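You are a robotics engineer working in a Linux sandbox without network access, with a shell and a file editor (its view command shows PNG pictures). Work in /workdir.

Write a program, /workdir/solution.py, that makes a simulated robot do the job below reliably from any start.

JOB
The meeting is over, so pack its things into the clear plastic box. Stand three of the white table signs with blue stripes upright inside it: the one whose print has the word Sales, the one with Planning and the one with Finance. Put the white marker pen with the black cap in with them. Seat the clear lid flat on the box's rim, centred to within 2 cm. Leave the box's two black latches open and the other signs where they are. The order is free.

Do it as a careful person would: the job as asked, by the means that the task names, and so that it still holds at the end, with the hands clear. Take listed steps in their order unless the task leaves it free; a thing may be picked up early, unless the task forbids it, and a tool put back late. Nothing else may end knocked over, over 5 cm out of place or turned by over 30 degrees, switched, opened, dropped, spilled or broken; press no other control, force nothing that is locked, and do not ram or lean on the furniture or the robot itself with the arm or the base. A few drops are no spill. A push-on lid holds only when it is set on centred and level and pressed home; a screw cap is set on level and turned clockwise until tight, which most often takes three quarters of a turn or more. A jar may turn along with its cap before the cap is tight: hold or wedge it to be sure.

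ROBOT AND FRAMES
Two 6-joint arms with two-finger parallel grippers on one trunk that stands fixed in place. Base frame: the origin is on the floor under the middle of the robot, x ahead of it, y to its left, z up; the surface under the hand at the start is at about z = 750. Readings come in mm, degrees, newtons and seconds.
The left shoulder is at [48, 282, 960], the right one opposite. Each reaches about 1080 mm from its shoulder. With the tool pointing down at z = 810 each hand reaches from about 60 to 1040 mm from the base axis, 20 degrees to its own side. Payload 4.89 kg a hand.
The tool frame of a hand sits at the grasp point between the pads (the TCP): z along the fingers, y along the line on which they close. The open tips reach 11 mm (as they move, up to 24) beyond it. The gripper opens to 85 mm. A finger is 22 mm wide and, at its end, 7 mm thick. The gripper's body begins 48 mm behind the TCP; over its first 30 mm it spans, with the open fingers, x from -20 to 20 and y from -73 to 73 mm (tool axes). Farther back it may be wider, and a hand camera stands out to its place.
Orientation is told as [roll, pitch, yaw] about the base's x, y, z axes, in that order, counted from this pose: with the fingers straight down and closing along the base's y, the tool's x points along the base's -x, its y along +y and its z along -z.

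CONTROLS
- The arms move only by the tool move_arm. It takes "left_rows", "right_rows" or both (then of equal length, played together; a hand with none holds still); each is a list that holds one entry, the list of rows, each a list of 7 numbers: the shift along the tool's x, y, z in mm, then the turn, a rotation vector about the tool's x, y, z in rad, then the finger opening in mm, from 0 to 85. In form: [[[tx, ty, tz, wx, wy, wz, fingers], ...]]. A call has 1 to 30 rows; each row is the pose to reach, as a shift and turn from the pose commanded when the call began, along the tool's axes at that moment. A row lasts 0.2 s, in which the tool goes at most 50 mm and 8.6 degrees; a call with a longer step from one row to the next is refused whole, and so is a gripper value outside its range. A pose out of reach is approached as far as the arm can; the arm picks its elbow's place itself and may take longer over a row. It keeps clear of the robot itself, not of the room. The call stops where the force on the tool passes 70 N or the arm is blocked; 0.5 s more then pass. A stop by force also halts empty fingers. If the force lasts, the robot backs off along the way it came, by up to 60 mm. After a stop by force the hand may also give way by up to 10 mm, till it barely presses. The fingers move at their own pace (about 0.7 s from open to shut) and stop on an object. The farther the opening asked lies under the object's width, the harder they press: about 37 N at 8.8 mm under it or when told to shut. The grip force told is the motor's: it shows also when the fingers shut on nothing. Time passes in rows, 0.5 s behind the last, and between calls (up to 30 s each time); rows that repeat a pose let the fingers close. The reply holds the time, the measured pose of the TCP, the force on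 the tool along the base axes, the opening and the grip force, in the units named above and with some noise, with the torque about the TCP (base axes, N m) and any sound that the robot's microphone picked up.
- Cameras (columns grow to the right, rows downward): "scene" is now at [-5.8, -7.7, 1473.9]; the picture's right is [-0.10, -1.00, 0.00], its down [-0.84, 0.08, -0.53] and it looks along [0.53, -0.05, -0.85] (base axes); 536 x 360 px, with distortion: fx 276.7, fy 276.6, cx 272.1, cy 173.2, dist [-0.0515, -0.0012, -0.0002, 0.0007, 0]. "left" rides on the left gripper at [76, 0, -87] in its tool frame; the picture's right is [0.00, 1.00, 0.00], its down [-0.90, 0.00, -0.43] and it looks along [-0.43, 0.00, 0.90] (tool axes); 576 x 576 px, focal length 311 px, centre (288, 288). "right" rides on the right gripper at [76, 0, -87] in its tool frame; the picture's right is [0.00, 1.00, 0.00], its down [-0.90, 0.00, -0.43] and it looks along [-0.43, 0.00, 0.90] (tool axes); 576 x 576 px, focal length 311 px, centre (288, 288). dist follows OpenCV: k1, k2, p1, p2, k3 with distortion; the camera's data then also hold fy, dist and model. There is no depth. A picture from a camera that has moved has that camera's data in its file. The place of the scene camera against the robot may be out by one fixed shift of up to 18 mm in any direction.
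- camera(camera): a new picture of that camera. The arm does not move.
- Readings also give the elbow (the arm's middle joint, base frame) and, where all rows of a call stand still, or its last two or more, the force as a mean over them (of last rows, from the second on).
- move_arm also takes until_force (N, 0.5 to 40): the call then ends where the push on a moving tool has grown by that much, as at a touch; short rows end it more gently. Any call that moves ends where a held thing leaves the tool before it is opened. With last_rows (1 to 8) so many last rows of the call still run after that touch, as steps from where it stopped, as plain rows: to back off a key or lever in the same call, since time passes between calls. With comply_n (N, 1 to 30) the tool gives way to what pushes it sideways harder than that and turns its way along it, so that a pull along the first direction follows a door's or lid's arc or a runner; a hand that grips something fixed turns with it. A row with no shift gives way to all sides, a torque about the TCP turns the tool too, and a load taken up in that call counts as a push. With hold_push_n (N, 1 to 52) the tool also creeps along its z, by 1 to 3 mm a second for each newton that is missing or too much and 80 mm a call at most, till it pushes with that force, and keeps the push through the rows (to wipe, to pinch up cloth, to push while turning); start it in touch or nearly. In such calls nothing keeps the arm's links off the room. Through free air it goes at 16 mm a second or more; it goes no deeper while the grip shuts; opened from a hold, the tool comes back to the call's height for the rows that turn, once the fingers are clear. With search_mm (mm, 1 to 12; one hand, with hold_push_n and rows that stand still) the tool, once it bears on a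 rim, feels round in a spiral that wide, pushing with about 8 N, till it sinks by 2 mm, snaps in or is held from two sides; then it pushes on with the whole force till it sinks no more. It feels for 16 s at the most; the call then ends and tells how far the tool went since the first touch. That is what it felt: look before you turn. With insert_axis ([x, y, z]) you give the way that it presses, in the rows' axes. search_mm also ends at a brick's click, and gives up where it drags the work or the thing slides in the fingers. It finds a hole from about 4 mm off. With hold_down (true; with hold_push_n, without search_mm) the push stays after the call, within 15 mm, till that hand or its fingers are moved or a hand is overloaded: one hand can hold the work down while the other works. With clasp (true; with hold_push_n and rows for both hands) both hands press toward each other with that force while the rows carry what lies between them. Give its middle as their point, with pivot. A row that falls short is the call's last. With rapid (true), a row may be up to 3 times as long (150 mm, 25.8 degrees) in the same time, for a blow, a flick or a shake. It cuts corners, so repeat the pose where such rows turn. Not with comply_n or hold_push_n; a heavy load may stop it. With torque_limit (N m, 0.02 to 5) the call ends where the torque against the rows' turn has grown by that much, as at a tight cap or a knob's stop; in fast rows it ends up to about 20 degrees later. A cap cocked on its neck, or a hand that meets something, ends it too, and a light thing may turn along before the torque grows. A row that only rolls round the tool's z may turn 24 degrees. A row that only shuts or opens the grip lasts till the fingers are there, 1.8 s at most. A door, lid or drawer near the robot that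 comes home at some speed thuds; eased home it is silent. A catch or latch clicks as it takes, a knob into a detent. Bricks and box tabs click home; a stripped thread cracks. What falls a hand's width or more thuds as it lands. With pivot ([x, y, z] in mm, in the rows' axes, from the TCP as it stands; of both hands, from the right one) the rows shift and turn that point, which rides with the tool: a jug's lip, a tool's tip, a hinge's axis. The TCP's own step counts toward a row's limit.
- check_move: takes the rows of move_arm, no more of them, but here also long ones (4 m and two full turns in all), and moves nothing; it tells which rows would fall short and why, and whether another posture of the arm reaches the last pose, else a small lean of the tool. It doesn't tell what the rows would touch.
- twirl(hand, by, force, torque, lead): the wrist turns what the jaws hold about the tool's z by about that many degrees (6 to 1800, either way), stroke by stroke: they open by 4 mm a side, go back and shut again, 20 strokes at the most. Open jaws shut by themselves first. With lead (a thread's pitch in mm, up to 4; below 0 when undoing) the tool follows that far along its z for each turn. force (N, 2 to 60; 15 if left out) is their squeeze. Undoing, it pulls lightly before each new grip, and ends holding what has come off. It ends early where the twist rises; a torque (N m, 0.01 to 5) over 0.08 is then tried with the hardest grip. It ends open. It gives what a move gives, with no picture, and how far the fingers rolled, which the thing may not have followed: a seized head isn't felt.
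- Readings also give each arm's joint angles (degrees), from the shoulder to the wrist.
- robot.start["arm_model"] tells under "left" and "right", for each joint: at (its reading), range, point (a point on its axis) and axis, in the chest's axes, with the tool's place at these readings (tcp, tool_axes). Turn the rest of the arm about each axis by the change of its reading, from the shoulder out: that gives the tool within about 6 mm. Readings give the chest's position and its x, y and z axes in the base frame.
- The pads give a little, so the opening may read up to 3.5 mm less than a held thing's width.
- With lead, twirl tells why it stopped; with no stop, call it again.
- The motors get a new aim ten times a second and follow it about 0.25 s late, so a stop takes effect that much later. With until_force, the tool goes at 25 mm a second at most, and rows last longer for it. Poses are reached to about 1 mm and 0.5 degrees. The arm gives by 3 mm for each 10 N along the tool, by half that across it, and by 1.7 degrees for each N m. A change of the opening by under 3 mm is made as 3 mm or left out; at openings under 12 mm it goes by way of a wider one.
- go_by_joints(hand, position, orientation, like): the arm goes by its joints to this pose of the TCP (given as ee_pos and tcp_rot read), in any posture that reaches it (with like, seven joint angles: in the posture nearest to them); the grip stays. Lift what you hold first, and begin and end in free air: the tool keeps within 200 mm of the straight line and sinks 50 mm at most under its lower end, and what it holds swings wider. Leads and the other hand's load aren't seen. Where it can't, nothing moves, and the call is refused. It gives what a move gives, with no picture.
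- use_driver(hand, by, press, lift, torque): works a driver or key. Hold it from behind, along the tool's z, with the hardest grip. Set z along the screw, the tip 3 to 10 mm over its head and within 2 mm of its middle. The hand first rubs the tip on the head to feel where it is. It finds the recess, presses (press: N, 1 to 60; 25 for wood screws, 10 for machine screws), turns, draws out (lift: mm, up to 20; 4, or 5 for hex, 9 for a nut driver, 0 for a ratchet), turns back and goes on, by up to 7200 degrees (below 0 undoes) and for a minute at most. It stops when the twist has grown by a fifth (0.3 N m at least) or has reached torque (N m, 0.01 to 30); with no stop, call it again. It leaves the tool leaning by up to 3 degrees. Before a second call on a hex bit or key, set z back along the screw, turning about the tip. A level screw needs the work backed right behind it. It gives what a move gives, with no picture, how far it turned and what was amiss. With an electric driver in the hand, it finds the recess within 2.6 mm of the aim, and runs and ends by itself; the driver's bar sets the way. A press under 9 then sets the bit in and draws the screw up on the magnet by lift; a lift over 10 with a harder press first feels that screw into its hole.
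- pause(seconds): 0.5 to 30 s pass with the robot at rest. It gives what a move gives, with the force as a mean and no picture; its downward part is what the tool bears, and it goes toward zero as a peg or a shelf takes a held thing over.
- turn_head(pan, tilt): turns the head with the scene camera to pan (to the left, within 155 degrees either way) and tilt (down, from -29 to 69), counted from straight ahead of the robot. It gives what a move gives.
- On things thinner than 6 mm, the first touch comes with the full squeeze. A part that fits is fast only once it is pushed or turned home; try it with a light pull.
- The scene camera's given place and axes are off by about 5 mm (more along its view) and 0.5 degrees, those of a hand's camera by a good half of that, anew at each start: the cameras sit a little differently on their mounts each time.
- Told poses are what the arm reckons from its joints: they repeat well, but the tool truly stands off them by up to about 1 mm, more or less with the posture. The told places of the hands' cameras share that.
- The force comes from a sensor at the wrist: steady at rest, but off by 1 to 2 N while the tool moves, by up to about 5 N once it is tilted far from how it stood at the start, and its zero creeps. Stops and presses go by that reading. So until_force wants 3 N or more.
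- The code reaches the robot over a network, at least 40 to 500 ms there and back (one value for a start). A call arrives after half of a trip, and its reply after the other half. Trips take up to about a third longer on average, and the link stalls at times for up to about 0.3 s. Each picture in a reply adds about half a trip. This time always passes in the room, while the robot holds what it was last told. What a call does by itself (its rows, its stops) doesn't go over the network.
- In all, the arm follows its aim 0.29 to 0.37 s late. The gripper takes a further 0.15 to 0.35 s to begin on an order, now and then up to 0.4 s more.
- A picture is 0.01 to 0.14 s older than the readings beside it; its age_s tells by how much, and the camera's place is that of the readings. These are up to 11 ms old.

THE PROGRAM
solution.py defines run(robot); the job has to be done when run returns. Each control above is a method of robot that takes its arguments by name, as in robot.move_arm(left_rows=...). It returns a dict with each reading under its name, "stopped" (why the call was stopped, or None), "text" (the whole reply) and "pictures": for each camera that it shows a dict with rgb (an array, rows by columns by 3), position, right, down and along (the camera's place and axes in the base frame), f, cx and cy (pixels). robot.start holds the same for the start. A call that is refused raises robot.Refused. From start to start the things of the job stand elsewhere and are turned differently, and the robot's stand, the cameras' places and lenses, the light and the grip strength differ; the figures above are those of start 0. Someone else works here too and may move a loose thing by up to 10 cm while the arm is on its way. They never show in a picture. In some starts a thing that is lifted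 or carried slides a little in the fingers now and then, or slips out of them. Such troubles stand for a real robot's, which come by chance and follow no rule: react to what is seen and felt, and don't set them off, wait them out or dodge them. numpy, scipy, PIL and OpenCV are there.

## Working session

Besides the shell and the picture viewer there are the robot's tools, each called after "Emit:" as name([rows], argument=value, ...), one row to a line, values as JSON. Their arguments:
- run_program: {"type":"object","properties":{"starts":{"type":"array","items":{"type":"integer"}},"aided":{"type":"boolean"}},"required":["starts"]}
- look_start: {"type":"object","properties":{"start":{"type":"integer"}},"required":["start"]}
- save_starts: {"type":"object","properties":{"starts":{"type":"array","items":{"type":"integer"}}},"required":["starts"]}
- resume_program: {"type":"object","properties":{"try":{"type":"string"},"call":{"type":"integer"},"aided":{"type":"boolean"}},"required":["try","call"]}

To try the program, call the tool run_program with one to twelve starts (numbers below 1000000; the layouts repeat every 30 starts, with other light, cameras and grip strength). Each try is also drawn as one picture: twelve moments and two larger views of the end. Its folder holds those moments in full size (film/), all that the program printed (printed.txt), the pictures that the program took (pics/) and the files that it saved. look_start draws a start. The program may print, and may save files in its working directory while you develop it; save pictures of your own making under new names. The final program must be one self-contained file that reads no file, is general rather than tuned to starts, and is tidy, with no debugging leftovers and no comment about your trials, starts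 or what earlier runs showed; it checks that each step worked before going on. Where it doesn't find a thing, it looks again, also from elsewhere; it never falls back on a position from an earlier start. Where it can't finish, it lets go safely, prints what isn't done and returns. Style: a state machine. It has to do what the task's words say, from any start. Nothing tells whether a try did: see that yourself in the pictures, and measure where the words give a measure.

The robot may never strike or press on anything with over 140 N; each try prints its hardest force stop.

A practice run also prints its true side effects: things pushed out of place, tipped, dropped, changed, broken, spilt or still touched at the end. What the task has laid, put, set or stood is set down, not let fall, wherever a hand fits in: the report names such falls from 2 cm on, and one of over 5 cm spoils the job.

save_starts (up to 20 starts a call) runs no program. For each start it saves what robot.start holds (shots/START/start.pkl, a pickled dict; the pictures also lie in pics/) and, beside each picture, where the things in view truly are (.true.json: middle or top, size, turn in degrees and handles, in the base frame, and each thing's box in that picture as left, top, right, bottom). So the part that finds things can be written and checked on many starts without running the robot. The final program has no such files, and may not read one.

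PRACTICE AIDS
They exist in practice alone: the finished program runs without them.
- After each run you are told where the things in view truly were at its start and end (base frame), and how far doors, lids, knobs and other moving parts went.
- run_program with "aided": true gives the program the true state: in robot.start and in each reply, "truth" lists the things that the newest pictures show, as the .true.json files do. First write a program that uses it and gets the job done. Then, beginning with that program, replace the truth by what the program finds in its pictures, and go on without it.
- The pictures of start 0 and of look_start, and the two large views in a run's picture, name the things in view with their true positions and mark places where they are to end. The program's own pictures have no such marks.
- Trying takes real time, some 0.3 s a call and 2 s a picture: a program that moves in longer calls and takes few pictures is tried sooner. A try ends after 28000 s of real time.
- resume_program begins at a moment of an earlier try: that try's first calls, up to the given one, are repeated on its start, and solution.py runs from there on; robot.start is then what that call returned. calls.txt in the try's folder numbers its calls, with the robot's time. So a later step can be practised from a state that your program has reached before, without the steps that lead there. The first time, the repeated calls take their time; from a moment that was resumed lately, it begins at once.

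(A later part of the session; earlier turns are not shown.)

```bash
cd /workdir && grep -n -i "trial\|debug\|todo\|earlier\|truth\|start [0-9]\|practice\|tried\|print(" solution.py; python -m pyflakes solution.py 2>&1 | head
```

```text
1455:                print(f"Setback in {state.name}: {setback}")
1459:        print("Not done: " + "; ".join(left) + "." if left else "All is packed and the lid is seated.")
1725:        todo = [self.lid] if self.packed() or self.covered() else [t for t in self.contents if not self.done(t)]
1726:        todo = [thing for thing in todo if thing in active]
1727:        if not todo:
1729:        self.subject = min(todo, key=self.rank)
python3.13: No module named pyflakes
```

Emit:
run_program(starts=[152,153,154,155,156,157,158,159,160,161,162,163])

```text
start 152: the program ran to its end; ended at 750 s after 391 calls; force stops 0; side effects: storage box was pushed out of place; picture: runs/058_start152/film.png
truly, at the start (base frame, mm): table sign middle [793.0, -499.0, 804.0], turned -102.0 degrees; storage box top [609.0, 238.0, 754.0], turned -89.0 degrees; table sign middle [537.0, -593.0, 804.0], turned 141.0 degrees; table sign middle [356.0, 124.0, 804.0], turned -99.0 degrees; marker pen middle [558.0, 480.0, 759.0], turned -90.0 degrees; clear box lid middle [514.0, -241.0, 758.0], turned 8.0 degrees; rim of the clear storage box top [609.0, 238.0, 881.0], turned -89.0 degrees; right latch of the clear box middle [614.0, 30.0, 860.0], turned to 158.0 degrees (shut 0.0, open 158.0); clear storage box middle [609.0, 238.0, 822.0], turned -89.0 degrees
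truly, at the end (base frame, mm): table sign middle [550.0, -60.0, 808.0], turned -78.0 degrees; storage box top [558.0, -94.0, 754.0], turned -78.0 degrees; table sign middle [487.0, -77.0, 808.0], turned -78.0 degrees; table sign middle [614.0, -46.0, 808.0], turned -78.0 degrees; marker pen middle [586.0, -181.0, 764.0], turned -78.0 degrees; clear box lid middle [559.0, -93.0, 889.0], turned 102.0 degrees; rim of the clear storage box top [558.0, -94.0, 881.0], turned -78.0 degrees; right latch of the clear box middle [601.0, -298.0, 860.0], turned to 158.0 degrees (shut 0.0, open 158.0)
truly, parts that move: right latch of the clear box turns from 0 (shut) to 158 (open) degrees: 158 at the start, 158 to 158 on the way, 158 at the end; left latch of the clear box turns from 0 (shut) to 158 (open) degrees: 158 at the start, 158 to 158 on the way, 158 at the end; earbud case lid turns from 0 (shut) to 100 (open) degrees: -0 at the start, -0 to -0 on the way, -0 at the end; canister flap turns from 0 (shut) to 130 (open) degrees: -0 at the start, -0 to -0 on the way, -0 at the end; drawer key turns from 0 (shut) to 90 (open) degrees: 90 at the start, 90 to 90 on the way, 90 at the end; right cable flap turns from 0 (shut) to 100 (open) degrees: -0 at the start, -0 to -0 on the way, -0 at the end; power bank button slides from 0 (shut) to 1 (open) mm: -0 at the start, -0 to -0 on the way, -0 at the end; right pedestal top drawer slides from 0 (shut) to 360 (open) mm: 0 at the start, 0 to 0 on the way, 0 at the end
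Setback in TAKE: the pen slipped out of the fingers
Setback in SET_DOWN: the pen met something above its place
Setback in TAKE: the lid slipped out of the fingers
Setback in CARRY: the lid slipped out of the fingers
All is packed and the lid is seated.

start 153: the program ran to its end; ended at 517 s after 218 calls; force stops 0; side effects: none; picture: runs/058_start153/film.png
truly, at the start (base frame, mm): table sign middle [734.0, -251.0, 804.0], turned -78.0 degrees; storage box top [594.0, 249.0, 754.0], turned -87.0 degrees; table sign middle [441.0, -571.0, 804.0], turned -26.0 degrees; table sign middle [307.0, 420.0, 804.0], turned -94.0 degrees; marker pen middle [458.0, 530.0, 759.0], turned -90.0 degrees; clear box lid middle [413.0, -182.0, 758.0], turned 8.0 degrees; rim of the clear storage box top [594.0, 249.0, 881.0], turned -87.0 degrees; left latch of the clear box middle [583.0, 457.0, 860.0], turned to 158.0 degrees (shut 0.0, open 158.0); clear storage box middle [594.0, 249.0, 822.0], turned -87.0 degrees; right latch of the clear box middle [605.0, 41.0, 860.0], turned to 158.0 degrees (shut 0.0, open 158.0); black marker pen cap middle [511.0, 530.0, 760.0], turned -90.0 degrees
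truly, at the end (base frame, mm): table sign middle [586.0, 283.0, 808.0], turned 93.0 degrees; storage box top [587.0, 250.0, 754.0], turned -87.0 degrees; table sign middle [522.0, 281.0, 808.0], turned 92.0 degrees; table sign middle [650.0, 288.0, 808.0], turned -87.0 degrees; marker pen middle [583.0, 139.0, 764.0], turned -87.0 degrees; clear box lid middle [590.0, 250.0, 889.0], turned 93.0 degrees; rim of the clear storage box top [587.0, 250.0, 881.0], turned -87.0 degrees; left latch of the clear box middle [578.0, 458.0, 860.0], turned to 158.0 degrees (shut 0.0, open 158.0); earbud case lid middle [745.0, -462.0, 937.0], turned to -0.0 degrees (shut 0.0, open 100.0); earbud case middle [745.0, -462.0, 916.0], turned -70.0 degrees; table sign middle [600.0, 700.0, 804.0], turned -76.0 degrees
truly, parts that move: left latch of the clear box turns from 0 (shut) to 158 (open) degrees: 158 at the start, 158 to 158 on the way, 158 at the end; right latch of the clear box turns from 0 (shut) to 158 (open) degrees: 158 at the start, 158 to 158 on the way, 158 at the end; earbud case lid turns from 0 (shut) to 100 (open) degrees: -0 at the start, -0 to -0 on the way, -0 at the end; canister flap turns from 0 (shut) to 130 (open) degrees: -0 at the start, -0 to -0 on the way, -0 at the end; right cable flap turns from 0 (shut) to 100 (open) degrees: -0 at the start, -0 to -0 on the way, -0 at the end; right pedestal top drawer slides from 0 (shut) to 360 (open) mm: 0 at the start, 0 to 0 on the way, 0 at the end
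All is packed and the lid is seated.

start 154: the program ran to its end; ended at 421 s after 213 calls; force stops 0; side effects: none; picture: runs/058_start154/film.png
truly, at the start (base frame, mm): table sign middle [689.0, -299.0, 804.0], turned -97.0 degrees; storage box top [537.0, 161.0, 754.0], turned 109.0 degrees; table sign middle [482.0, -612.0, 804.0], turned -136.0 degrees; table sign middle [261.0, 202.0, 804.0], turned 77.0 degrees; marker pen middle [458.0, 430.0, 759.0], turned -90.0 degrees; clear box lid middle [402.0, -275.0, 758.0], turned 8.0 degrees; rim of the clear storage box top [537.0, 161.0, 881.0], turned 109.0 degrees; right latch of the clear box middle [470.0, 358.0, 860.0], turned to 158.0 degrees (shut 0.0, open 158.0); power bank middle [796.0, -491.0, 917.0], turned -133.0 degrees; earbud case lid middle [745.0, -562.0, 937.0], turned to -0.0 degrees (shut 0.0, open 100.0); earbud case middle [745.0, -562.0, 916.0], turned -70.0 degrees; canister flap middle [856.0, -541.0, 1032.0], turned to -0.0 degrees (shut 0.0, open 130.0); clear storage box middle [537.0, 161.0, 822.0], turned 109.0 degrees; yellow canister lid middle [855.0, -542.0, 1020.0], turned -123.0 degrees; bead charm middle [793.0, -559.0, 913.0], turned -98.0 degrees; left latch of the clear box middle [604.0, -36.0, 860.0], turned to 158.0 degrees (shut 0.0, open 158.0)
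truly, at the end (base frame, mm): table sign middle [520.0, 191.0, 808.0], turned -71.0 degrees; storage box top [531.0, 158.0, 754.0], turned 109.0 degrees; table sign middle [583.0, 211.0, 808.0], turned -71.0 degrees; table sign middle [461.0, 170.0, 808.0], turned 108.0 degrees; marker pen middle [558.0, 53.0, 764.0], turned -71.0 degrees; clear box lid middle [531.0, 159.0, 889.0], turned 109.0 degrees; rim of the clear storage box top [531.0, 158.0, 881.0], turned 109.0 degrees; right latch of the clear box middle [464.0, 355.0, 860.0], turned to 158.0 degrees (shut 0.0, open 158.0); earbud case lid middle [745.0, -562.0, 937.0], turned to -0.0 degrees (shut 0.0, open 100.0); table sign middle [600.0, 600.0, 804.0], turned -76.0 degrees; earbud case middle [745.0, -562.0, 916.0], turned -70.0 degrees
truly, parts that move: right latch of the clear box turns from 0 (shut) to 158 (open) degrees: 158 at the start, 158 to 158 on the way, 158 at the end; earbud case lid turns from 0 (shut) to 100 (open) degrees: -0 at the start, -0 to -0 on the way, -0 at the end; canister flap turns from 0 (shut) to 130 (open) degrees: -0 at the start, -0 to -0 on the way, -0 at the end; left latch of the clear box turns from 0 (shut) to 158 (open) degrees: 158 at the start, 158 to 158 on the way, 158 at the end; right cable flap turns from 0 (shut) to 100 (open) degrees: -0 at the start, -0 to -0 on the way, -0 at the end
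All is packed and the lid is seated.

start 155: the program ran to its end; ended at 515 s after 258 calls; force stops 0; side effects: none; picture: runs/058_start155/film.png
truly, at the start (base frame, mm): table sign middle [689.0, -400.0, 804.0], turned -88.0 degrees; storage box top [519.0, 171.0, 754.0], turned -89.0 degrees; table sign middle [522.0, -560.0, 804.0], turned 161.0 degrees; table sign middle [260.0, 169.0, 804.0], turned -71.0 degrees; marker pen middle [458.0, 480.0, 759.0], turned -90.0 degrees; clear box lid middle [415.0, -245.0, 758.0], turned 8.0 degrees; rim of the clear storage box top [519.0, 171.0, 881.0], turned -89.0 degrees; clear storage box middle [519.0, 171.0, 822.0], turned -89.0 degrees; right latch of the clear box middle [521.0, -37.0, 860.0], turned to 158.0 degrees (shut 0.0, open 158.0); left latch of the clear box middle [517.0, 379.0, 860.0], turned to 158.0 degrees (shut 0.0, open 158.0)
truly, at the end (base frame, mm): table sign middle [514.0, 196.0, 808.0], turned -90.0 degrees; storage box top [513.0, 171.0, 754.0], turned -90.0 degrees; table sign middle [448.0, 204.0, 808.0], turned -90.0 degrees; table sign middle [578.0, 207.0, 808.0], turned -90.0 degrees; marker pen middle [506.0, 66.0, 764.0], turned -90.0 degrees; clear box lid middle [515.0, 171.0, 889.0], turned -90.0 degrees; rim of the clear storage box top [513.0, 171.0, 881.0], turned -90.0 degrees; left latch of the clear box middle [512.0, 379.0, 860.0], turned to 158.0 degrees (shut 0.0, open 158.0); earbud case lid middle [745.0, -512.0, 937.0], turned to -0.0 degrees (shut 0.0, open 100.0); earbud case middle [745.0, -512.0, 916.0], turned -70.0 degrees; table sign middle [600.0, 650.0, 804.0], turned -76.0 degrees
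truly, parts that move: right latch of the clear box turns from 0 (shut) to 158 (open) degrees: 158 at the start, 158 to 158 on the way, 158 at the end; left latch of the clear box turns from 0 (shut) to 158 (open) degrees: 158 at the start, 158 to 158 on the way, 158 at the end; earbud case lid turns from 0 (shut) to 100 (open) degrees: -0 at the start, -0 to -0 on the way, -0 at the end; canister flap turns from 0 (shut) to 130 (open) degrees: -0 at the start, -0 to -0 on the way, -0 at the end; right cable flap turns from 0 (shut) to 100 (open) degrees: -0 at the start, -0 to -0 on the way, -0 at the end; right pedestal top drawer slides from 0 (shut) to 360 (open) mm: 0 at the start, 0 to 0 on the way, 0 at the end
Setback in CARRY: the pen slipped out of the fingers
All is packed and the lid is seated.

start 156: the program ran to its end; ended at 486 s after 254 calls; force stops 0; side effects: none; picture: runs/058_start156/film.png
truly, at the start (base frame, mm): table sign middle [776.0, -338.0, 804.0], turned -108.0 degrees; storage box top [628.0, 130.0, 754.0], turned -96.0 degrees; table sign middle [330.0, -632.0, 804.0], turned 142.0 degrees; table sign middle [335.0, 204.0, 804.0], turned 170.0 degrees; marker pen middle [508.0, 430.0, 759.0], turned -90.0 degrees; clear box lid middle [480.0, -310.0, 758.0], turned 8.0 degrees; rim of the clear storage box top [628.0, 130.0, 881.0], turned -96.0 degrees; left latch of the clear box middle [651.0, 337.0, 860.0], turned to 158.0 degrees (shut 0.0, open 158.0); right latch of the clear box middle [606.0, -77.0, 860.0], turned to 158.0 degrees (shut 0.0, open 158.0); clear storage box middle [628.0, 130.0, 822.0], turned -96.0 degrees; earbud case lid middle [795.0, -562.0, 937.0], turned to -0.0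 degrees (shut 0.0, open 100.0); power bank middle [846.0, -491.0, 917.0], turned -133.0 degrees; earbud case middle [795.0, -562.0, 916.0], turned -70.0 degrees; canister flap middle [906.0, -541.0, 1032.0], turned to -0.0 degrees (shut 0.0, open 130.0); yellow canister lid middle [905.0, -542.0, 1020.0], turned -123.0 degrees
truly, at the end (base frame, mm): table sign middle [616.0, 98.0, 808.0], turned -96.0 degrees; storage box top [620.0, 130.0, 754.0], turned -96.0 degrees; table sign middle [679.0, 82.0, 808.0], turned -96.0 degrees; table sign middle [550.0, 102.0, 808.0], turned 84.0 degrees; marker pen middle [625.0, 264.0, 764.0], turned -97.0 degrees; clear box lid middle [621.0, 131.0, 889.0], turned 84.0 degrees; rim of the clear storage box top [620.0, 130.0, 881.0], turned -96.0 degrees; left latch of the clear box middle [642.0, 337.0, 860.0], turned to 158.0 degrees (shut 0.0, open 158.0); table sign middle [650.0, 600.0, 804.0], turned -76.0 degrees; earbud case lid middle [795.0, -562.0, 937.0], turned to -0.0 degrees (shut 0.0, open 100.0)
truly, parts that move: left latch of the clear box turns from 0 (shut) to 158 (open) degrees: 158 at the start, 158 to 158 on the way, 158 at the end; right latch of the clear box turns from 0 (shut) to 158 (open) degrees: 158 at the start, 158 to 158 on the way, 158 at the end; earbud case lid turns from 0 (shut) to 100 (open) degrees: -0 at the start, -0 to -0 on the way, -0 at the end; canister flap turns from 0 (shut) to 130 (open) degrees: -0 at the start, -0 to -0 on the way, -0 at the end; right cable flap turns from 0 (shut) to 100 (open) degrees: -0 at the start, -0 to -0 on the way, -0 at the end; right pedestal top drawer slides from 0 (shut) to 360 (open) mm: 0 at the start, 0 to 0 on the way, 0 at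 the end; drawer key turns from 0 (shut) to 90 (open) degrees: 90 at the start, 90 to 90 on the way, 90 at the end
Setback in CARRY: the lid slipped out of the fingers
All is packed and the lid is seated.

start 157: the program ran to its end; ended at 674 s after 281 calls; force stops 0; side effects: none; picture: runs/058_start157/film.png
truly, at the start (base frame, mm): table sign middle [818.0, -140.0, 804.0], turned 96.0 degrees; storage box top [619.0, 121.0, 754.0], turned -89.0 degrees; table sign middle [605.0, -711.0, 804.0], turned 67.0 degrees; table sign middle [401.0, 1.0, 804.0], turned -107.0 degrees; marker pen middle [558.0, 430.0, 759.0], turned -90.0 degrees; clear box lid middle [480.0, -295.0, 758.0], turned 8.0 degrees; rim of the clear storage box top [619.0, 121.0, 881.0], turned -89.0 degrees; left latch of the clear box middle [617.0, 329.0, 860.0], turned to 158.0 degrees (shut 0.0, open 158.0); earbud case lid middle [845.0, -562.0, 937.0], turned to -0.0 degrees (shut 0.0, open 100.0); earbud case middle [845.0, -562.0, 916.0], turned -70.0 degrees; clear storage box middle [619.0, 121.0, 822.0], turned -89.0 degrees; power bank middle [896.0, -491.0, 917.0], turned -133.0 degrees; right latch of the clear box middle [621.0, -87.0, 860.0], turned to 158.0 degrees (shut 0.0, open 158.0); yellow canister lid middle [955.0, -542.0, 1020.0], turned -123.0 degrees; wipes canister middle [955.0, -542.0, 963.0], turned -123.0 degrees
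truly, at the end (base frame, mm): table sign middle [609.0, 159.0, 808.0], turned 91.0 degrees; storage box top [610.0, 124.0, 754.0], turned -90.0 degrees; table sign middle [546.0, 158.0, 808.0], turned 91.0 degrees; table sign middle [673.0, 162.0, 808.0], turned -90.0 degrees; marker pen middle [602.0, 11.0, 764.0], turned -90.0 degrees; clear box lid middle [611.0, 124.0, 889.0], turned 90.0 degrees; rim of the clear storage box top [610.0, 124.0, 881.0], turned -90.0 degrees; left latch of the clear box middle [609.0, 332.0, 860.0], turned to 158.0 degrees (shut 0.0, open 158.0)
truly, parts that move: left latch of the clear box turns from 0 (shut) to 158 (open) degrees: 158 at the start, 158 to 158 on the way, 158 at the end; earbud case lid turns from 0 (shut) to 100 (open) degrees: -0 at the start, -0 to -0 on the way, -0 at the end; right latch of the clear box turns from 0 (shut) to 158 (open) degrees: 158 at the start, 158 to 158 on the way, 158 at the end; right cable flap turns from 0 (shut) to 100 (open) degrees: -0 at the start, -0 to -0 on the way, -0 at the end; right pedestal top drawer slides from 0 (shut) to 360 (open) mm: 0 at the start, 0 to 0 on the way, 0 at the end
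Setback in TAKE: the Finance slipped out of the fingers
Setback in TAKE: the lid slipped out of the fingers
All is packed and the lid is seated.

start 158: the program ran to its end; ended at 434 s after 213 calls; force stops 0; side effects: none; picture: runs/058_start158/film.png
truly, at the start (base frame, mm): table sign middle [834.0, -198.0, 804.0], turned 102.0 degrees; storage box top [647.0, 196.0, 754.0], turned 113.0 degrees; table sign middle [559.0, -557.0, 804.0], turned 153.0 degrees; table sign middle [361.0, 42.0, 804.0], turned -102.0 degrees; marker pen middle [558.0, 480.0, 759.0], turned -90.0 degrees; clear box lid middle [530.0, -260.0, 758.0], turned 8.0 degrees; rim of the clear storage box top [647.0, 196.0, 881.0], turned 113.0 degrees; right latch of the clear box middle [565.0, 387.0, 860.0], turned to 158.0 degrees (shut 0.0, open 158.0); clear storage box middle [647.0, 196.0, 822.0], turned 113.0 degrees; left latch of the clear box middle [729.0, 4.0, 860.0], turned to 158.0 degrees (shut 0.0, open 158.0)
truly, at the end (base frame, mm): table sign middle [627.0, 224.0, 808.0], turned -67.0 degrees; storage box top [640.0, 192.0, 754.0], turned 113.0 degrees; table sign middle [568.0, 200.0, 808.0], turned 112.0 degrees; table sign middle [686.0, 250.0, 808.0], turned -67.0 degrees; marker pen middle [677.0, 80.0, 764.0], turned 113.0 degrees; clear box lid middle [641.0, 193.0, 889.0], turned 113.0 degrees; rim of the clear storage box top [640.0, 192.0, 881.0], turned 113.0 degrees; right latch of the clear box middle [559.0, 384.0, 860.0], turned to 158.0 degrees (shut 0.0, open 158.0)
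truly, parts that move: right latch of the clear box turns from 0 (shut) to 158 (open) degrees: 158 at the start, 158 to 158 on the way, 158 at the end; left latch of the clear box turns from 0 (shut) to 158 (open) degrees: 158 at the start, 158 to 158 on the way, 158 at the end; earbud case lid turns from 0 (shut) to 100 (open) degrees: -0 at the start, -0 to -0 on the way, -0 at the end; canister flap turns from 0 (shut) to 130 (open) degrees: -0 at the start, -0 to -0 on the way, -0 at the end; right cable flap turns from 0 (shut) to 100 (open) degrees: -0 at the start, -0 to -0 on the way, -0 at the end; right pedestal top drawer slides from 0 (shut) to 360 (open) mm: 0 at the start, 0 to 0 on the way, 0 at the end; drawer key turns from 0 (shut) to 90 (open) degrees: 90 at the start, 90 to 90 on the way, 90 at the end
All is packed and the lid is seated.

start 159: the program ran to its end; ended at 545 s after 281 calls; force stops 0; side effects: none; picture: runs/058_start159/film.png
truly, at the start (base frame, mm): table sign middle [761.0, -330.0, 804.0], turned -67.0 degrees; storage box top [608.0, 160.0, 754.0], turned 107.0 degrees; table sign middle [497.0, -627.0, 804.0], turned 130.0 degrees; table sign middle [279.0, -11.0, 804.0], turned -99.0 degrees; marker pen middle [508.0, 430.0, 759.0], turned -90.0 degrees; clear box lid middle [418.0, -314.0, 758.0], turned 8.0 degrees; rim of the clear storage box top [608.0, 160.0, 881.0], turned 107.0 degrees; right latch of the clear box middle [546.0, 358.0, 860.0], turned to 158.0 degrees (shut 0.0, open 158.0); clear storage box middle [608.0, 160.0, 822.0], turned 107.0 degrees; left latch of the clear box middle [670.0, -39.0, 860.0], turned to 158.0 degrees (shut 0.0, open 158.0)
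truly, at the end (base frame, mm): table sign middle [613.0, 126.0, 808.0], turned -73.0 degrees; storage box top [601.0, 159.0, 754.0], turned 107.0 degrees; table sign middle [672.0, 146.0, 808.0], turned 107.0 degrees; table sign middle [551.0, 105.0, 808.0], turned -73.0 degrees; marker pen middle [565.0, 244.0, 764.0], turned 107.0 degrees; clear box lid middle [602.0, 160.0, 889.0], turned 107.0 degrees; rim of the clear storage box top [601.0, 159.0, 881.0], turned 107.0 degrees; right latch of the clear box middle [539.0, 357.0, 860.0], turned to 158.0 degrees (shut 0.0, open 158.0); table sign middle [650.0, 600.0, 804.0], turned -76.0 degrees; earbud case lid middle [795.0, -562.0, 937.0], turned to -0.0 degrees (shut 0.0, open 100.0)
truly, parts that move: right latch of the clear box turns from 0 (shut) to 158 (open) degrees: 158 at the start, 158 to 158 on the way, 158 at the end; left latch of the clear box turns from 0 (shut) to 158 (open) degrees: 158 at the start, 158 to 158 on the way, 158 at the end; earbud case lid turns from 0 (shut) to 100 (open) degrees: -0 at the start, -0 to -0 on the way, -0 at the end; canister flap turns from 0 (shut) to 130 (open) degrees: -0 at the start, -0 to -0 on the way, -0 at the end; right cable flap turns from 0 (shut) to 100 (open) degrees: -0 at the start, -0 to -0 on the way, -0 at the end; drawer key turns from 0 (shut) to 90 (open) degrees: 90 at the start, 90 to 90 on the way, 90 at the end; right pedestal top drawer slides from 0 (shut) to 360 (open) mm: 0 at the start, 0 to 0 on the way, 0 at the end
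Setback in CARRY: the lid slipped out of the fingers
Setback in TAKE: the lid slipped out of the fingers
All is packed and the lid is seated.

start 160: the program ran to its end; ended at 616 s after 315 calls; force stops 0; side effects: none; picture: runs/058_start160/film.png
truly, at the start (base frame, mm): table sign middle [784.0, 6.0, 804.0], turned 99.0 degrees; storage box top [569.0, 221.0, 754.0], turned -89.0 degrees; table sign middle [519.0, -482.0, 804.0], turned 66.0 degrees; table sign middle [289.0, 141.0, 804.0], turned -87.0 degrees; marker pen middle [508.0, 530.0, 759.0], turned -90.0 degrees; clear box lid middle [429.0, -179.0, 758.0], turned 8.0 degrees; rim of the clear storage box top [569.0, 221.0, 881.0], turned -89.0 degrees; left latch of the clear box middle [567.0, 430.0, 860.0], turned to 158.0 degrees (shut 0.0, open 158.0); right latch of the clear box middle [571.0, 13.0, 860.0], turned to 158.0 degrees (shut 0.0, open 158.0); clear storage box middle [569.0, 221.0, 822.0], turned -89.0 degrees; black marker pen cap middle [561.0, 530.0, 760.0], turned -90.0 degrees; power bank middle [846.0, -391.0, 917.0], turned -133.0 degrees; earbud case lid middle [796.0, -461.0, 937.0], turned to -0.0 degrees (shut 0.0, open 100.0)
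truly, at the end (base frame, mm): table sign middle [560.0, 258.0, 808.0], turned 91.0 degrees; storage box top [560.0, 222.0, 754.0], turned -89.0 degrees; table sign middle [497.0, 257.0, 808.0], turned 90.0 degrees; table sign middle [625.0, 260.0, 808.0], turned -89.0 degrees; marker pen middle [551.0, 113.0, 764.0], turned -89.0 degrees; clear box lid middle [562.0, 223.0, 889.0], turned 91.0 degrees; rim of the clear storage box top [560.0, 222.0, 881.0], turned -89.0 degrees; left latch of the clear box middle [557.0, 430.0, 860.0], turned to 158.0 degrees (shut 0.0, open 158.0)
truly, parts that move: left latch of the clear box turns from 0 (shut) to 158 (open) degrees: 158 at the start, 158 to 158 on the way, 158 at the end; right latch of the clear box turns from 0 (shut) to 158 (open) degrees: 158 at the start, 158 to 158 on the way, 158 at the end; earbud case lid turns from 0 (shut) to 100 (open) degrees: -0 at the start, -0 to -0 on the way, -0 at the end; canister flap turns from 0 (shut) to 130 (open) degrees: -0 at the start, -0 to -0 on the way, -0 at the end; right cable flap turns from 0 (shut) to 100 (open) degrees: -0 at the start, -0 to -0 on the way, -0 at the end; right pedestal top drawer slides from 0 (shut) to 360 (open) mm: 0 at the start, 0 to 0 on the way, 0 at the end; drawer key turns from 0 (shut) to 90 (open) degrees: 90 at the start, 90 to 90 on the way, 90 at the end
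Setback in TAKE: the lid slipped out of the fingers
Setback in TAKE: the lid slipped out of the fingers
Setback in CARRY: the lid slipped out of the fingers
All is packed and the lid is seated.

start 161: the program ran to its end; ended at 802 s after 366 calls; force stops 0; side effects: none; picture: runs/058_start161/film.png
truly, at the start (base frame, mm): table sign middle [746.0, -240.0, 804.0], turned -72.0 degrees; storage box top [519.0, 221.0, 754.0], turned -89.0 degrees; table sign middle [355.0, -584.0, 804.0], turned -65.0 degrees; table sign middle [293.0, 280.0, 804.0], turned 80.0 degrees; marker pen middle [458.0, 530.0, 759.0], turned -90.0 degrees; clear box lid middle [430.0, -210.0, 758.0], turned 8.0 degrees; rim of the clear storage box top [519.0, 221.0, 881.0], turned -89.0 degrees; left latch of the clear box middle [517.0, 430.0, 860.0], turned to 158.0 degrees (shut 0.0, open 158.0); right latch of the clear box middle [521.0, 13.0, 860.0], turned to 158.0 degrees (shut 0.0, open 158.0); clear storage box middle [519.0, 221.0, 822.0], turned -89.0 degrees; power bank middle [796.0, -391.0, 917.0], turned -133.0 degrees; earbud case lid middle [746.0, -461.0, 937.0], turned to -0.0 degrees (shut 0.0, open 100.0); earbud case middle [746.0, -461.0, 916.0], turned -70.0 degrees; canister flap middle [856.0, -441.0, 1032.0], turned to -0.0 degrees (shut 0.0, open 130.0); yellow canister lid middle [855.0, -442.0, 1020.0], turned -123.0 degrees; black marker pen cap middle [511.0, 530.0, 760.0], turned -90.0 degrees
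truly, at the end (base frame, mm): table sign middle [513.0, 251.0, 808.0], turned 90.0 degrees; storage box top [513.0, 220.0, 754.0], turned -90.0 degrees; table sign middle [449.0, 253.0, 808.0], turned -90.0 degrees; table sign middle [576.0, 255.0, 808.0], turned 90.0 degrees; marker pen middle [504.0, 123.0, 764.0], turned -89.0 degrees; clear box lid middle [514.0, 219.0, 889.0], turned -90.0 degrees; rim of the clear storage box top [513.0, 220.0, 881.0], turned -90.0 degrees; left latch of the clear box middle [512.0, 428.0, 860.0], turned to 158.0 degrees (shut 0.0, open 158.0); earbud case lid middle [746.0, -461.0, 937.0], turned to -0.0 degrees (shut 0.0, open 100.0); earbud case middle [746.0, -461.0, 916.0], turned -70.0 degrees; table sign middle [600.0, 700.0, 804.0], turned -76.0 degrees
truly, parts that move: left latch of the clear box turns from 0 (shut) to 158 (open) degrees: 158 at the start, 158 to 158 on the way, 158 at the end; right latch of the clear box turns from 0 (shut) to 158 (open) degrees: 158 at the start, 158 to 158 on the way, 158 at the end; earbud case lid turns from 0 (shut) to 100 (open) degrees: -0 at the start, -0 to -0 on the way, -0 at the end; canister flap turns from 0 (shut) to 130 (open) degrees: -0 at the start, -0 to -0 on the way, -0 at the end; right cable flap turns from 0 (shut) to 100 (open) degrees: -0 at the start, -0 to -0 on the way, -0 at the end; right pedestal top drawer slides from 0 (shut) to 360 (open) mm: 0 at the start, 0 to 0 on the way, 0 at the end
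Setback in TAKE: the pen slipped out of the fingers
Setback in TAKE: the Planning slipped out of the fingers
Setback in TAKE: the Planning slipped out of the fingers
Setback in CARRY: the Planning slipped out of the fingers
All is packed and the lid is seated.

start 162: the program ran to its end; ended at 457 s after 215 calls; force stops 0; side effects: none; picture: runs/058_start162/film.png
truly, at the start (base frame, mm): table sign middle [837.0, -146.0, 804.0], turned 102.0 degrees; storage box top [619.0, 121.0, 754.0], turned -89.0 degrees; table sign middle [692.0, -636.0, 804.0], turned 60.0 degrees; table sign middle [375.0, 53.0, 804.0], turned -113.0 degrees; marker pen middle [558.0, 430.0, 759.0], turned -90.0 degrees; clear box lid middle [467.0, -337.0, 758.0], turned 8.0 degrees; rim of the clear storage box top [619.0, 121.0, 881.0], turned -89.0 degrees; right latch of the clear box middle [621.0, -87.0, 860.0], turned to 158.0 degrees (shut 0.0, open 158.0); left latch of the clear box middle [617.0, 329.0, 860.0], turned to 158.0 degrees (shut 0.0, open 158.0); clear storage box middle [619.0, 121.0, 822.0], turned -89.0 degrees
truly, at the end (base frame, mm): table sign middle [546.0, 154.0, 808.0], turned 90.0 degrees; storage box top [612.0, 122.0, 754.0], turned -90.0 degrees; table sign middle [612.0, 157.0, 808.0], turned 90.0 degrees; table sign middle [673.0, 156.0, 808.0], turned -90.0 degrees; marker pen middle [602.0, 13.0, 764.0], turned -90.0 degrees; clear box lid middle [613.0, 124.0, 889.0], turned 90.0 degrees; rim of the clear storage box top [612.0, 122.0, 881.0], turned -90.0 degrees; left latch of the clear box middle [611.0, 330.0, 860.0], turned to 158.0 degrees (shut 0.0, open 158.0)
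truly, parts that move: right latch of the clear box turns from 0 (shut) to 158 (open) degrees: 158 at the start, 158 to 158 on the way, 158 at the end; left latch of the clear box turns from 0 (shut) to 158 (open) degrees: 158 at the start, 158 to 158 on the way, 158 at the end; earbud case lid turns from 0 (shut) to 100 (open) degrees: -0 at the start, -0 to -0 on the way, -0 at the end; canister flap turns from 0 (shut) to 130 (open) degrees: -0 at the start, -0 to -0 on the way, -0 at the end; right cable flap turns from 0 (shut) to 100 (open) degrees: -0 at the start, -0 to -0 on the way, -0 at the end; right pedestal top drawer slides from 0 (shut) to 360 (open) mm: 0 at the start, 0 to 0 on the way, 0 at the end
All is packed and the lid is seated.

start 163: the program ran to its end; ended at 531 s after 250 calls; force stops 0; side effects: none; picture: runs/058_start163/film.png
truly, at the start (base frame, mm): table sign middle [761.0, -330.0, 804.0], turned -67.0 degrees; storage box top [569.0, 121.0, 754.0], turned -89.0 degrees; table sign middle [464.0, -573.0, 804.0], turned -162.0 degrees; table sign middle [326.0, 187.0, 804.0], turned -107.0 degrees; marker pen middle [508.0, 430.0, 759.0], turned -90.0 degrees; clear box lid middle [429.0, -303.0, 758.0], turned 8.0 degrees; rim of the clear storage box top [569.0, 121.0, 881.0], turned -89.0 degrees; left latch of the clear box middle [567.0, 329.0, 860.0], turned to 158.0 degrees (shut 0.0, open 158.0); clear storage box middle [569.0, 121.0, 822.0], turned -89.0 degrees; right latch of the clear box middle [571.0, -87.0, 860.0], turned to 158.0 degrees (shut 0.0, open 158.0); earbud case lid middle [795.0, -562.0, 937.0], turned to -0.0 degrees (shut 0.0, open 100.0); power bank middle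 [846.0, -491.0, 917.0], turned -133.0 degrees; earbud case middle [795.0, -562.0, 916.0], turned -70.0 degrees; black marker pen cap middle [561.0, 430.0, 760.0], turned -90.0 degrees
truly, at the end (base frame, mm): table sign middle [629.0, 88.0, 808.0], turned -90.0 degrees; storage box top [563.0, 122.0, 754.0], turned -90.0 degrees; table sign middle [500.0, 85.0, 808.0], turned -90.0 degrees; table sign middle [564.0, 88.0, 808.0], turned -90.0 degrees; marker pen middle [553.0, 227.0, 764.0], turned 90.0 degrees; clear box lid middle [563.0, 123.0, 889.0], turned 90.0 degrees; rim of the clear storage box top [563.0, 122.0, 881.0], turned -90.0 degrees; left latch of the clear box middle [562.0, 330.0, 860.0], turned to 158.0 degrees (shut 0.0, open 158.0); table sign middle [650.0, 600.0, 804.0], turned -76.0 degrees; earbud case lid middle [795.0, -562.0, 937.0], turned to -0.0 degrees (shut 0.0, open 100.0)
truly, parts that move: left latch of the clear box turns from 0 (shut) to 158 (open) degrees: 158 at the start, 158 to 158 on the way, 158 at the end; right latch of the clear box turns from 0 (shut) to 158 (open) degrees: 158 at the start, 158 to 158 on the way, 158 at the end; earbud case lid turns from 0 (shut) to 100 (open) degrees: -0 at the start, -0 to -0 on the way, -0 at the end; canister flap turns from 0 (shut) to 130 (open) degrees: -0 at the start, -0 to -0 on the way, -0 at the end; right cable flap turns from 0 (shut) to 100 (open) degrees: -0 at the start, -0 to -0 on the way, -0 at the end; right pedestal top drawer slides from 0 (shut) to 360 (open) mm: 0 at the start, 0 to 0 on the way, 0 at the end
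Setback in TAKE: the Sales slipped out of the fingers
All is packed and the lid is seated.
```

View /workdir/runs/058_start152/film.png

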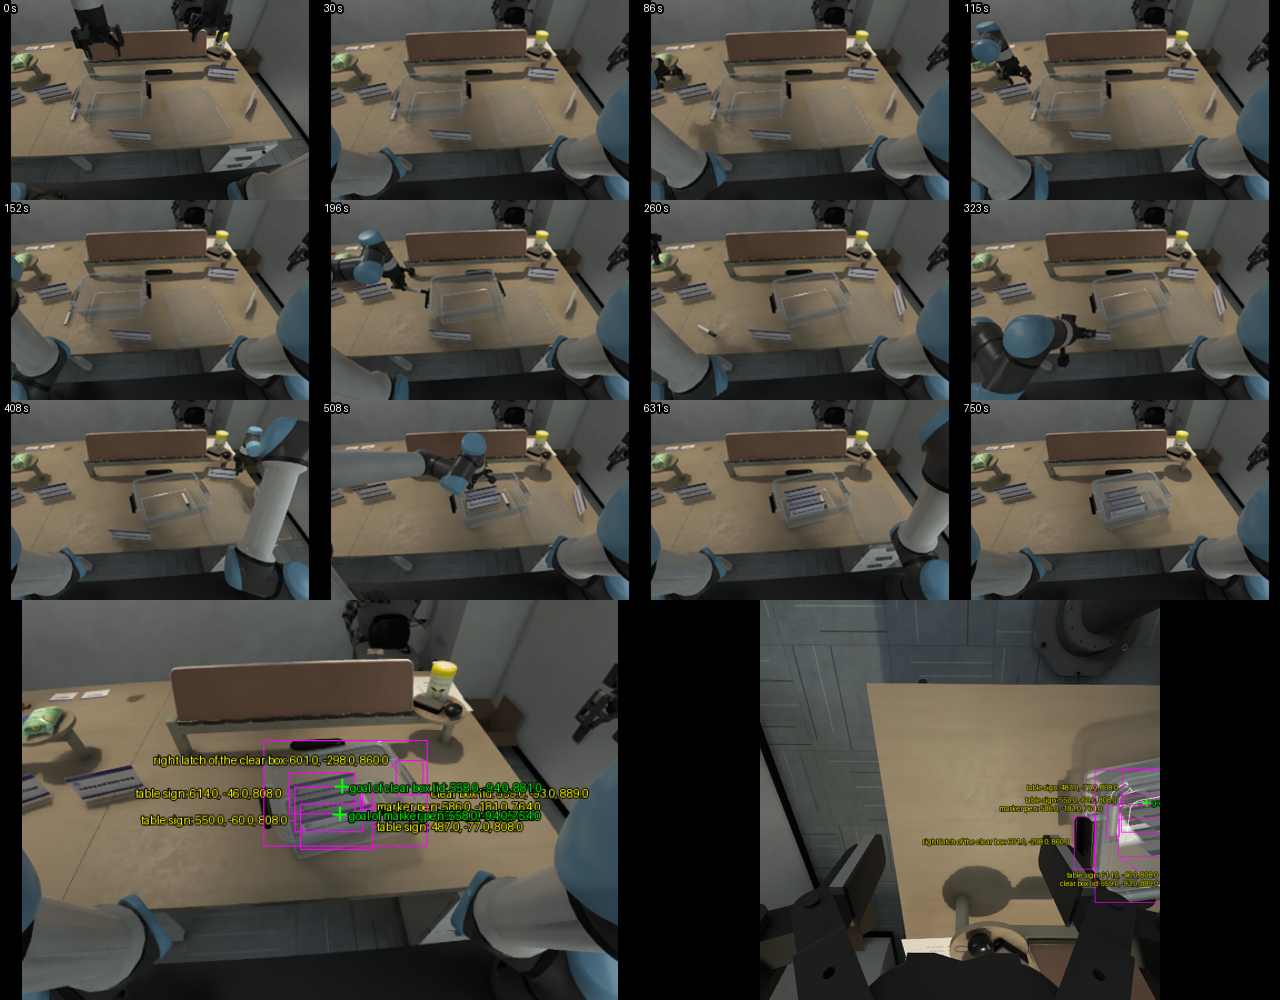

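```bash
cd /workdir && ls runs/058_start152/pics | grep png | tr '\n' ' '; echo; head -c 1500 runs/058_start152/calls.txt; echo; wc runs/058_start152/calls.txt; ls dev; cat dev/trace.py | head -80
```

```text
000_left.png 000_right.png 000_scene.png 006_left.png 010_left.png 013_left.png 017_left.png 020_left.png 026_right.png 030_right.png 033_right.png 037_right.png 040_right.png 047_left.png 051_left.png 057_right.png 060_right.png 066_left.png 070_left.png 075_left.png 090_left.png 094_left.png 097_left.png 101_left.png 104_left.png 107_left.png 111_left.png 125_left.png 143_left.png 146_left.png 149_left.png 153_left.png 156_left.png 159_left.png 166_right.png 169_right.png 173_right.png 176_right.png 179_right.png 182_right.png 186_right.png 190_right.png 196_left.png 200_left.png 203_left.png 206_left.png 219_left.png 228_left.png 231_left.png 238_right.png 241_right.png 251_right.png 260_right.png 263_right.png 270_left.png 273_left.png 283_left.png 291_left.png 294_left.png 300_right.png 304_right.png 315_right.png 324_right.png 327_right.png 330_right.png 333_right.png 336_right.png 339_right.png 352_right.png 355_right.png 358_right.png 361_right.png 365_right.png 369_right.png 385_right.png 388_right.png 391_right.png 394_right.png 397_right.png 400_right.png 404_right.png 414_right.png 430_right.png 433_right.png 
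1 3.4 s move_arm
2 6.5 s move_arm
3 6.6 s check_move
4 9.1 s move_arm
5 9.2 s camera
6 9.3 s check_move
7 13.5 s move_arm
8 13.6 s camera
9 13.7 s check_move
10 18.1 s move_arm
11 18.2 s camera
12 18.3 s check_move
13 21.0 s move_arm
14 21.1 s camera
15 21.3 s check_move
16 25.4 s move_arm
17 25.6 s camera
18 25.9 s check_move
19 30.1 s move_arm
20 30.2 s check_move
21 32.6 s move_arm
22 32.8 s camera
23 32.9 s check_move
24 37.1 s move_arm
25 37.2 s camera
26 37.3 s check_move
27 41.6 s move_arm
28 41.7 s camera
29 41.9 s check_move
30 44.6 s move_arm
31 44.7 s camera
32 44.8 s check_move
33 49.0 s move_arm
34 49.1 s camera
35 79.2 s check_move
36 83.3 s move_arm
37 83.5 s check_move
38 86.2 s move_arm
39 86.3 s camera
40 87.5 s check_move
41 91.8 s move_arm
42 91.9 s camera
43 92.9 s check_move
44 96.5 s move_arm
45 96.5 s check_move
46 99.7 s move_arm
47 99.8 s camera
48 100.8 s check_move
49 103.5 s move_arm
50 103.6 s camera
51 104.7 s check_move
52 107.2 s move_arm
53 107.3 s check_move
54 110.7 s move_arm
55 110.7 s camera
56 111.7 s check_move
57 114.6 s move_arm
58 114.7 s camera
59 116.6 s check_move
60 120.8 s move_arm
61 124.9 s move_arm
62 125.0 s camera
63 126.2 s move_arm
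64 126.4 s check_move
65 133.1 s move_arm
66 134.8 s move_arm
67 136.6 s move_arm
68 138.2 s move_arm
69 140.1 s move_arm
70 142.2 s pause
71 142.3 s check_move
72 144.8 s move_arm
73 145.3 s check_move
74 148.1 s move_arm
75 148.2 s camera
76 148.7 s check_move
77 152.4 s move_arm
78 152.5 s 
 391 1564 8105 runs/058_start152/calls.txt
aided.py
collect.py
data.py
drop.py
e1.py
e2.py
e3.py
e4.py
e5.py
e6.py
e7.py
ed.py
fake.py
jolt.py
lean.py
lib0.py
lidcollect.py
liddata.py
liddrop.py
list.py
mont.py
neardrop.py
odd.py
pics.py
replay.py
resume.py
signdata.py
spy.py
summ.py
trace.py
truelid.py
vis0.py


# ======== development trace (not part of the final program)
import sys,time,builtins,traceback,pickle
def log(*a):
    with open('log.txt','a') as f: builtins.print(*a,file=f)
def print(*a): log('PRINT',*a); builtins.print(*a)
def fr(F): return '(%.0f %.0f %.0f h%.0f l%.1f)'%(*F[:3,3],heading(F),lean(F))
class Spy:
    def __init__(s,robot):
        s.r=robot; s.start=robot.start; s.Refused=robot.Refused; s.n=0; s.truth=robot.start.get('truth',[]); s.t=0; s.prev={}
    def __getattr__(s,name):
        def f(**kw):
            r=getattr(s.r,name)(**kw); s.n+=1; s.t=r.get('time_s') or s.t
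            if 'truth' in r: s.truth=r['truth']
            ex={k:r[k] for k in r if k not in s.start and 'joints allow' not in k and 'mean force' not in k and k!='taken' and k!='stops so far' and 'stopped in' not in k}
            if name=='check_move':
                if 'every row is in reach' not in r['text']: log('      CHECK',r['text'][:200].replace('\n',' '))
            elif r['stopped']:
                h='left' if 'left_rows' in kw else 'right'
                log('      #%d'%s.n,name,np.round(r[h+'_ee_pos'],1).tolist(),'w',r[h+'_gripper_width'],'F',r[h+'_ft_force'],(r['stopped'] or '')[:70],ex or '')
            return r
        return f
NAMES={'sign':'table sign','pen':'marker pen','lid':'clear box lid','box':'clear storage box'}
def versus(job,th):
    c=[t for t in job.link.robot.truth if t['name']==NAMES.get(th.kind)]
    if not c: return ''
    m=th.middle if th.kind!='pen' else apply(th.frame,[-9,0,9.5])
    t=min(c,key=lambda t:np.linalg.norm(t['centre']-m))
    yaw=t['yaw']+(90 if th.kind=='pen' else 0)
    return 'err %s yaw%+.1f truetilt %s'%(np.round(m-t['centre'],1).tolist(),wrap(heading(th.frame)-yaw,180),t['tilt'])
def traced(name):
    inner=getattr(Job,name)
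    def f(self):
        t0=time.process_time(); sp=self.link.robot; n0=sp.n
        try: out=inner(self)
        except Setback: log('#%d-%d t%.0f'%(n0,sp.n,sp.t),name.upper(),self.subject and self.subject.name,'-> setback'); raise
        except Exception: log(traceback.format_exc()); raise
        th=self.subject; more=''
        if name=='survey': more=' '.join('%s%s'%(t.name or '?',fr(t.frame)) for t in self.things if not t.lost and t.kind not in('stand','shelf'))+' lens '+str([a.lens_steps.round(2).tolist() for a in self.arms])
        elif name in('inspect','search'): more='%s %s doubt=%d lost=%d done=%d %s'%(th.name,fr(th.frame),th.doubted,th.lost,self.done(th),versus(self,th))
        elif name=='plan': p=self.transfer; more='%s %s'%(th.name,p and (p.arm.name,p.grasp.round().tolist(),'foot' if p.grip.by_foot else '','box' if self.into_box else 'DESK',fr(p.goal),len(p.exit)))
        elif name=='choose': return out
        log('#%d-%d t%.0f cpu%.1f'%(n0,sp.n,sp.t,time.process_time()-t0),name.upper(),more,'' if out is State.CHOOSE else '->'+out.name)
        return out
    setattr(Job,name,f)
for _s in State:
    if _s is not State.DONE: traced(_s.name.lower())
_sight=Job.sight
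SIGHTS=[]
def sight(self,thing,view,*a):
    r=_sight(self,thing,view,*a); o=r or thing
    SIGHTS.append(dict(n=self.link.robot.n,width=view.arm.width,index=self.things.index(thing),things=[(t.kind,t.frame,t.name,t.lost) for t in self.things],truth=self.link.robot.truth,result=r and r.frame,state=sys._getframe(1).f_code.co_name))
    log('    sight #%d'%self.link.robot.n,thing.name,'ok' if r else 'NO','str %.2f share %.2f'%(strength([view],o),view.shares(o).mean()),'moved %.1f'%displacement(o,thing),('leg %.2f %s'%(view.legibility(o),np.round(list(word_scores(view,o).values()),2)) if thing.kind=='sign' else ''),fr(o.frame) if displacement(o,thing)>5 else '')
    return r
Job.sight=sight
_red=Job.rediscover
REDS=[]
def rediscover(self,thing,views,region):
    if thing.tries: REDS.append(dict(n=self.link.robot.n,views=[(v.arm.name,v.told,v.n) for v in views],region=region,index=self.things.index(thing),things=[(t.kind,t.frame,t.name,t.lost) for t in self.things],truth=self.link.robot.truth))
    _red(self,thing,views,region)
Job.rediscover=rediscover
_picture=Arm.picture
def picture(self):
    p=dict(_picture(self)); p['n']=self.link.robot.n; return p
Arm.picture=picture
_vinit=View.__init__
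def vinit(self,picture,arm,with_hand=False):
    _vinit(self,picture,arm,with_hand); self.n=picture.get('n')
View.__init__=vinit
_hook=Job.hook_lid
def hook(self):
    _hook(self); log('    hooked at',(self.arm.pose-self.transfer.setting).round(1).tolist())
Job.hook_lid=hook
_play=Arm.play
def play(self,poses,**o):
    try:
        a0=self.aim; r=_play(self,poses,**o)
        if not r and not o:
            with open('drift.txt','a') as f: builtins.print(self.link.robot.n,self.name,int(self.load is not None),round(np.linalg.norm(poses[-1][:3]-a0[:3])),*(self.pose-self.aim).round(2),file=f)
```

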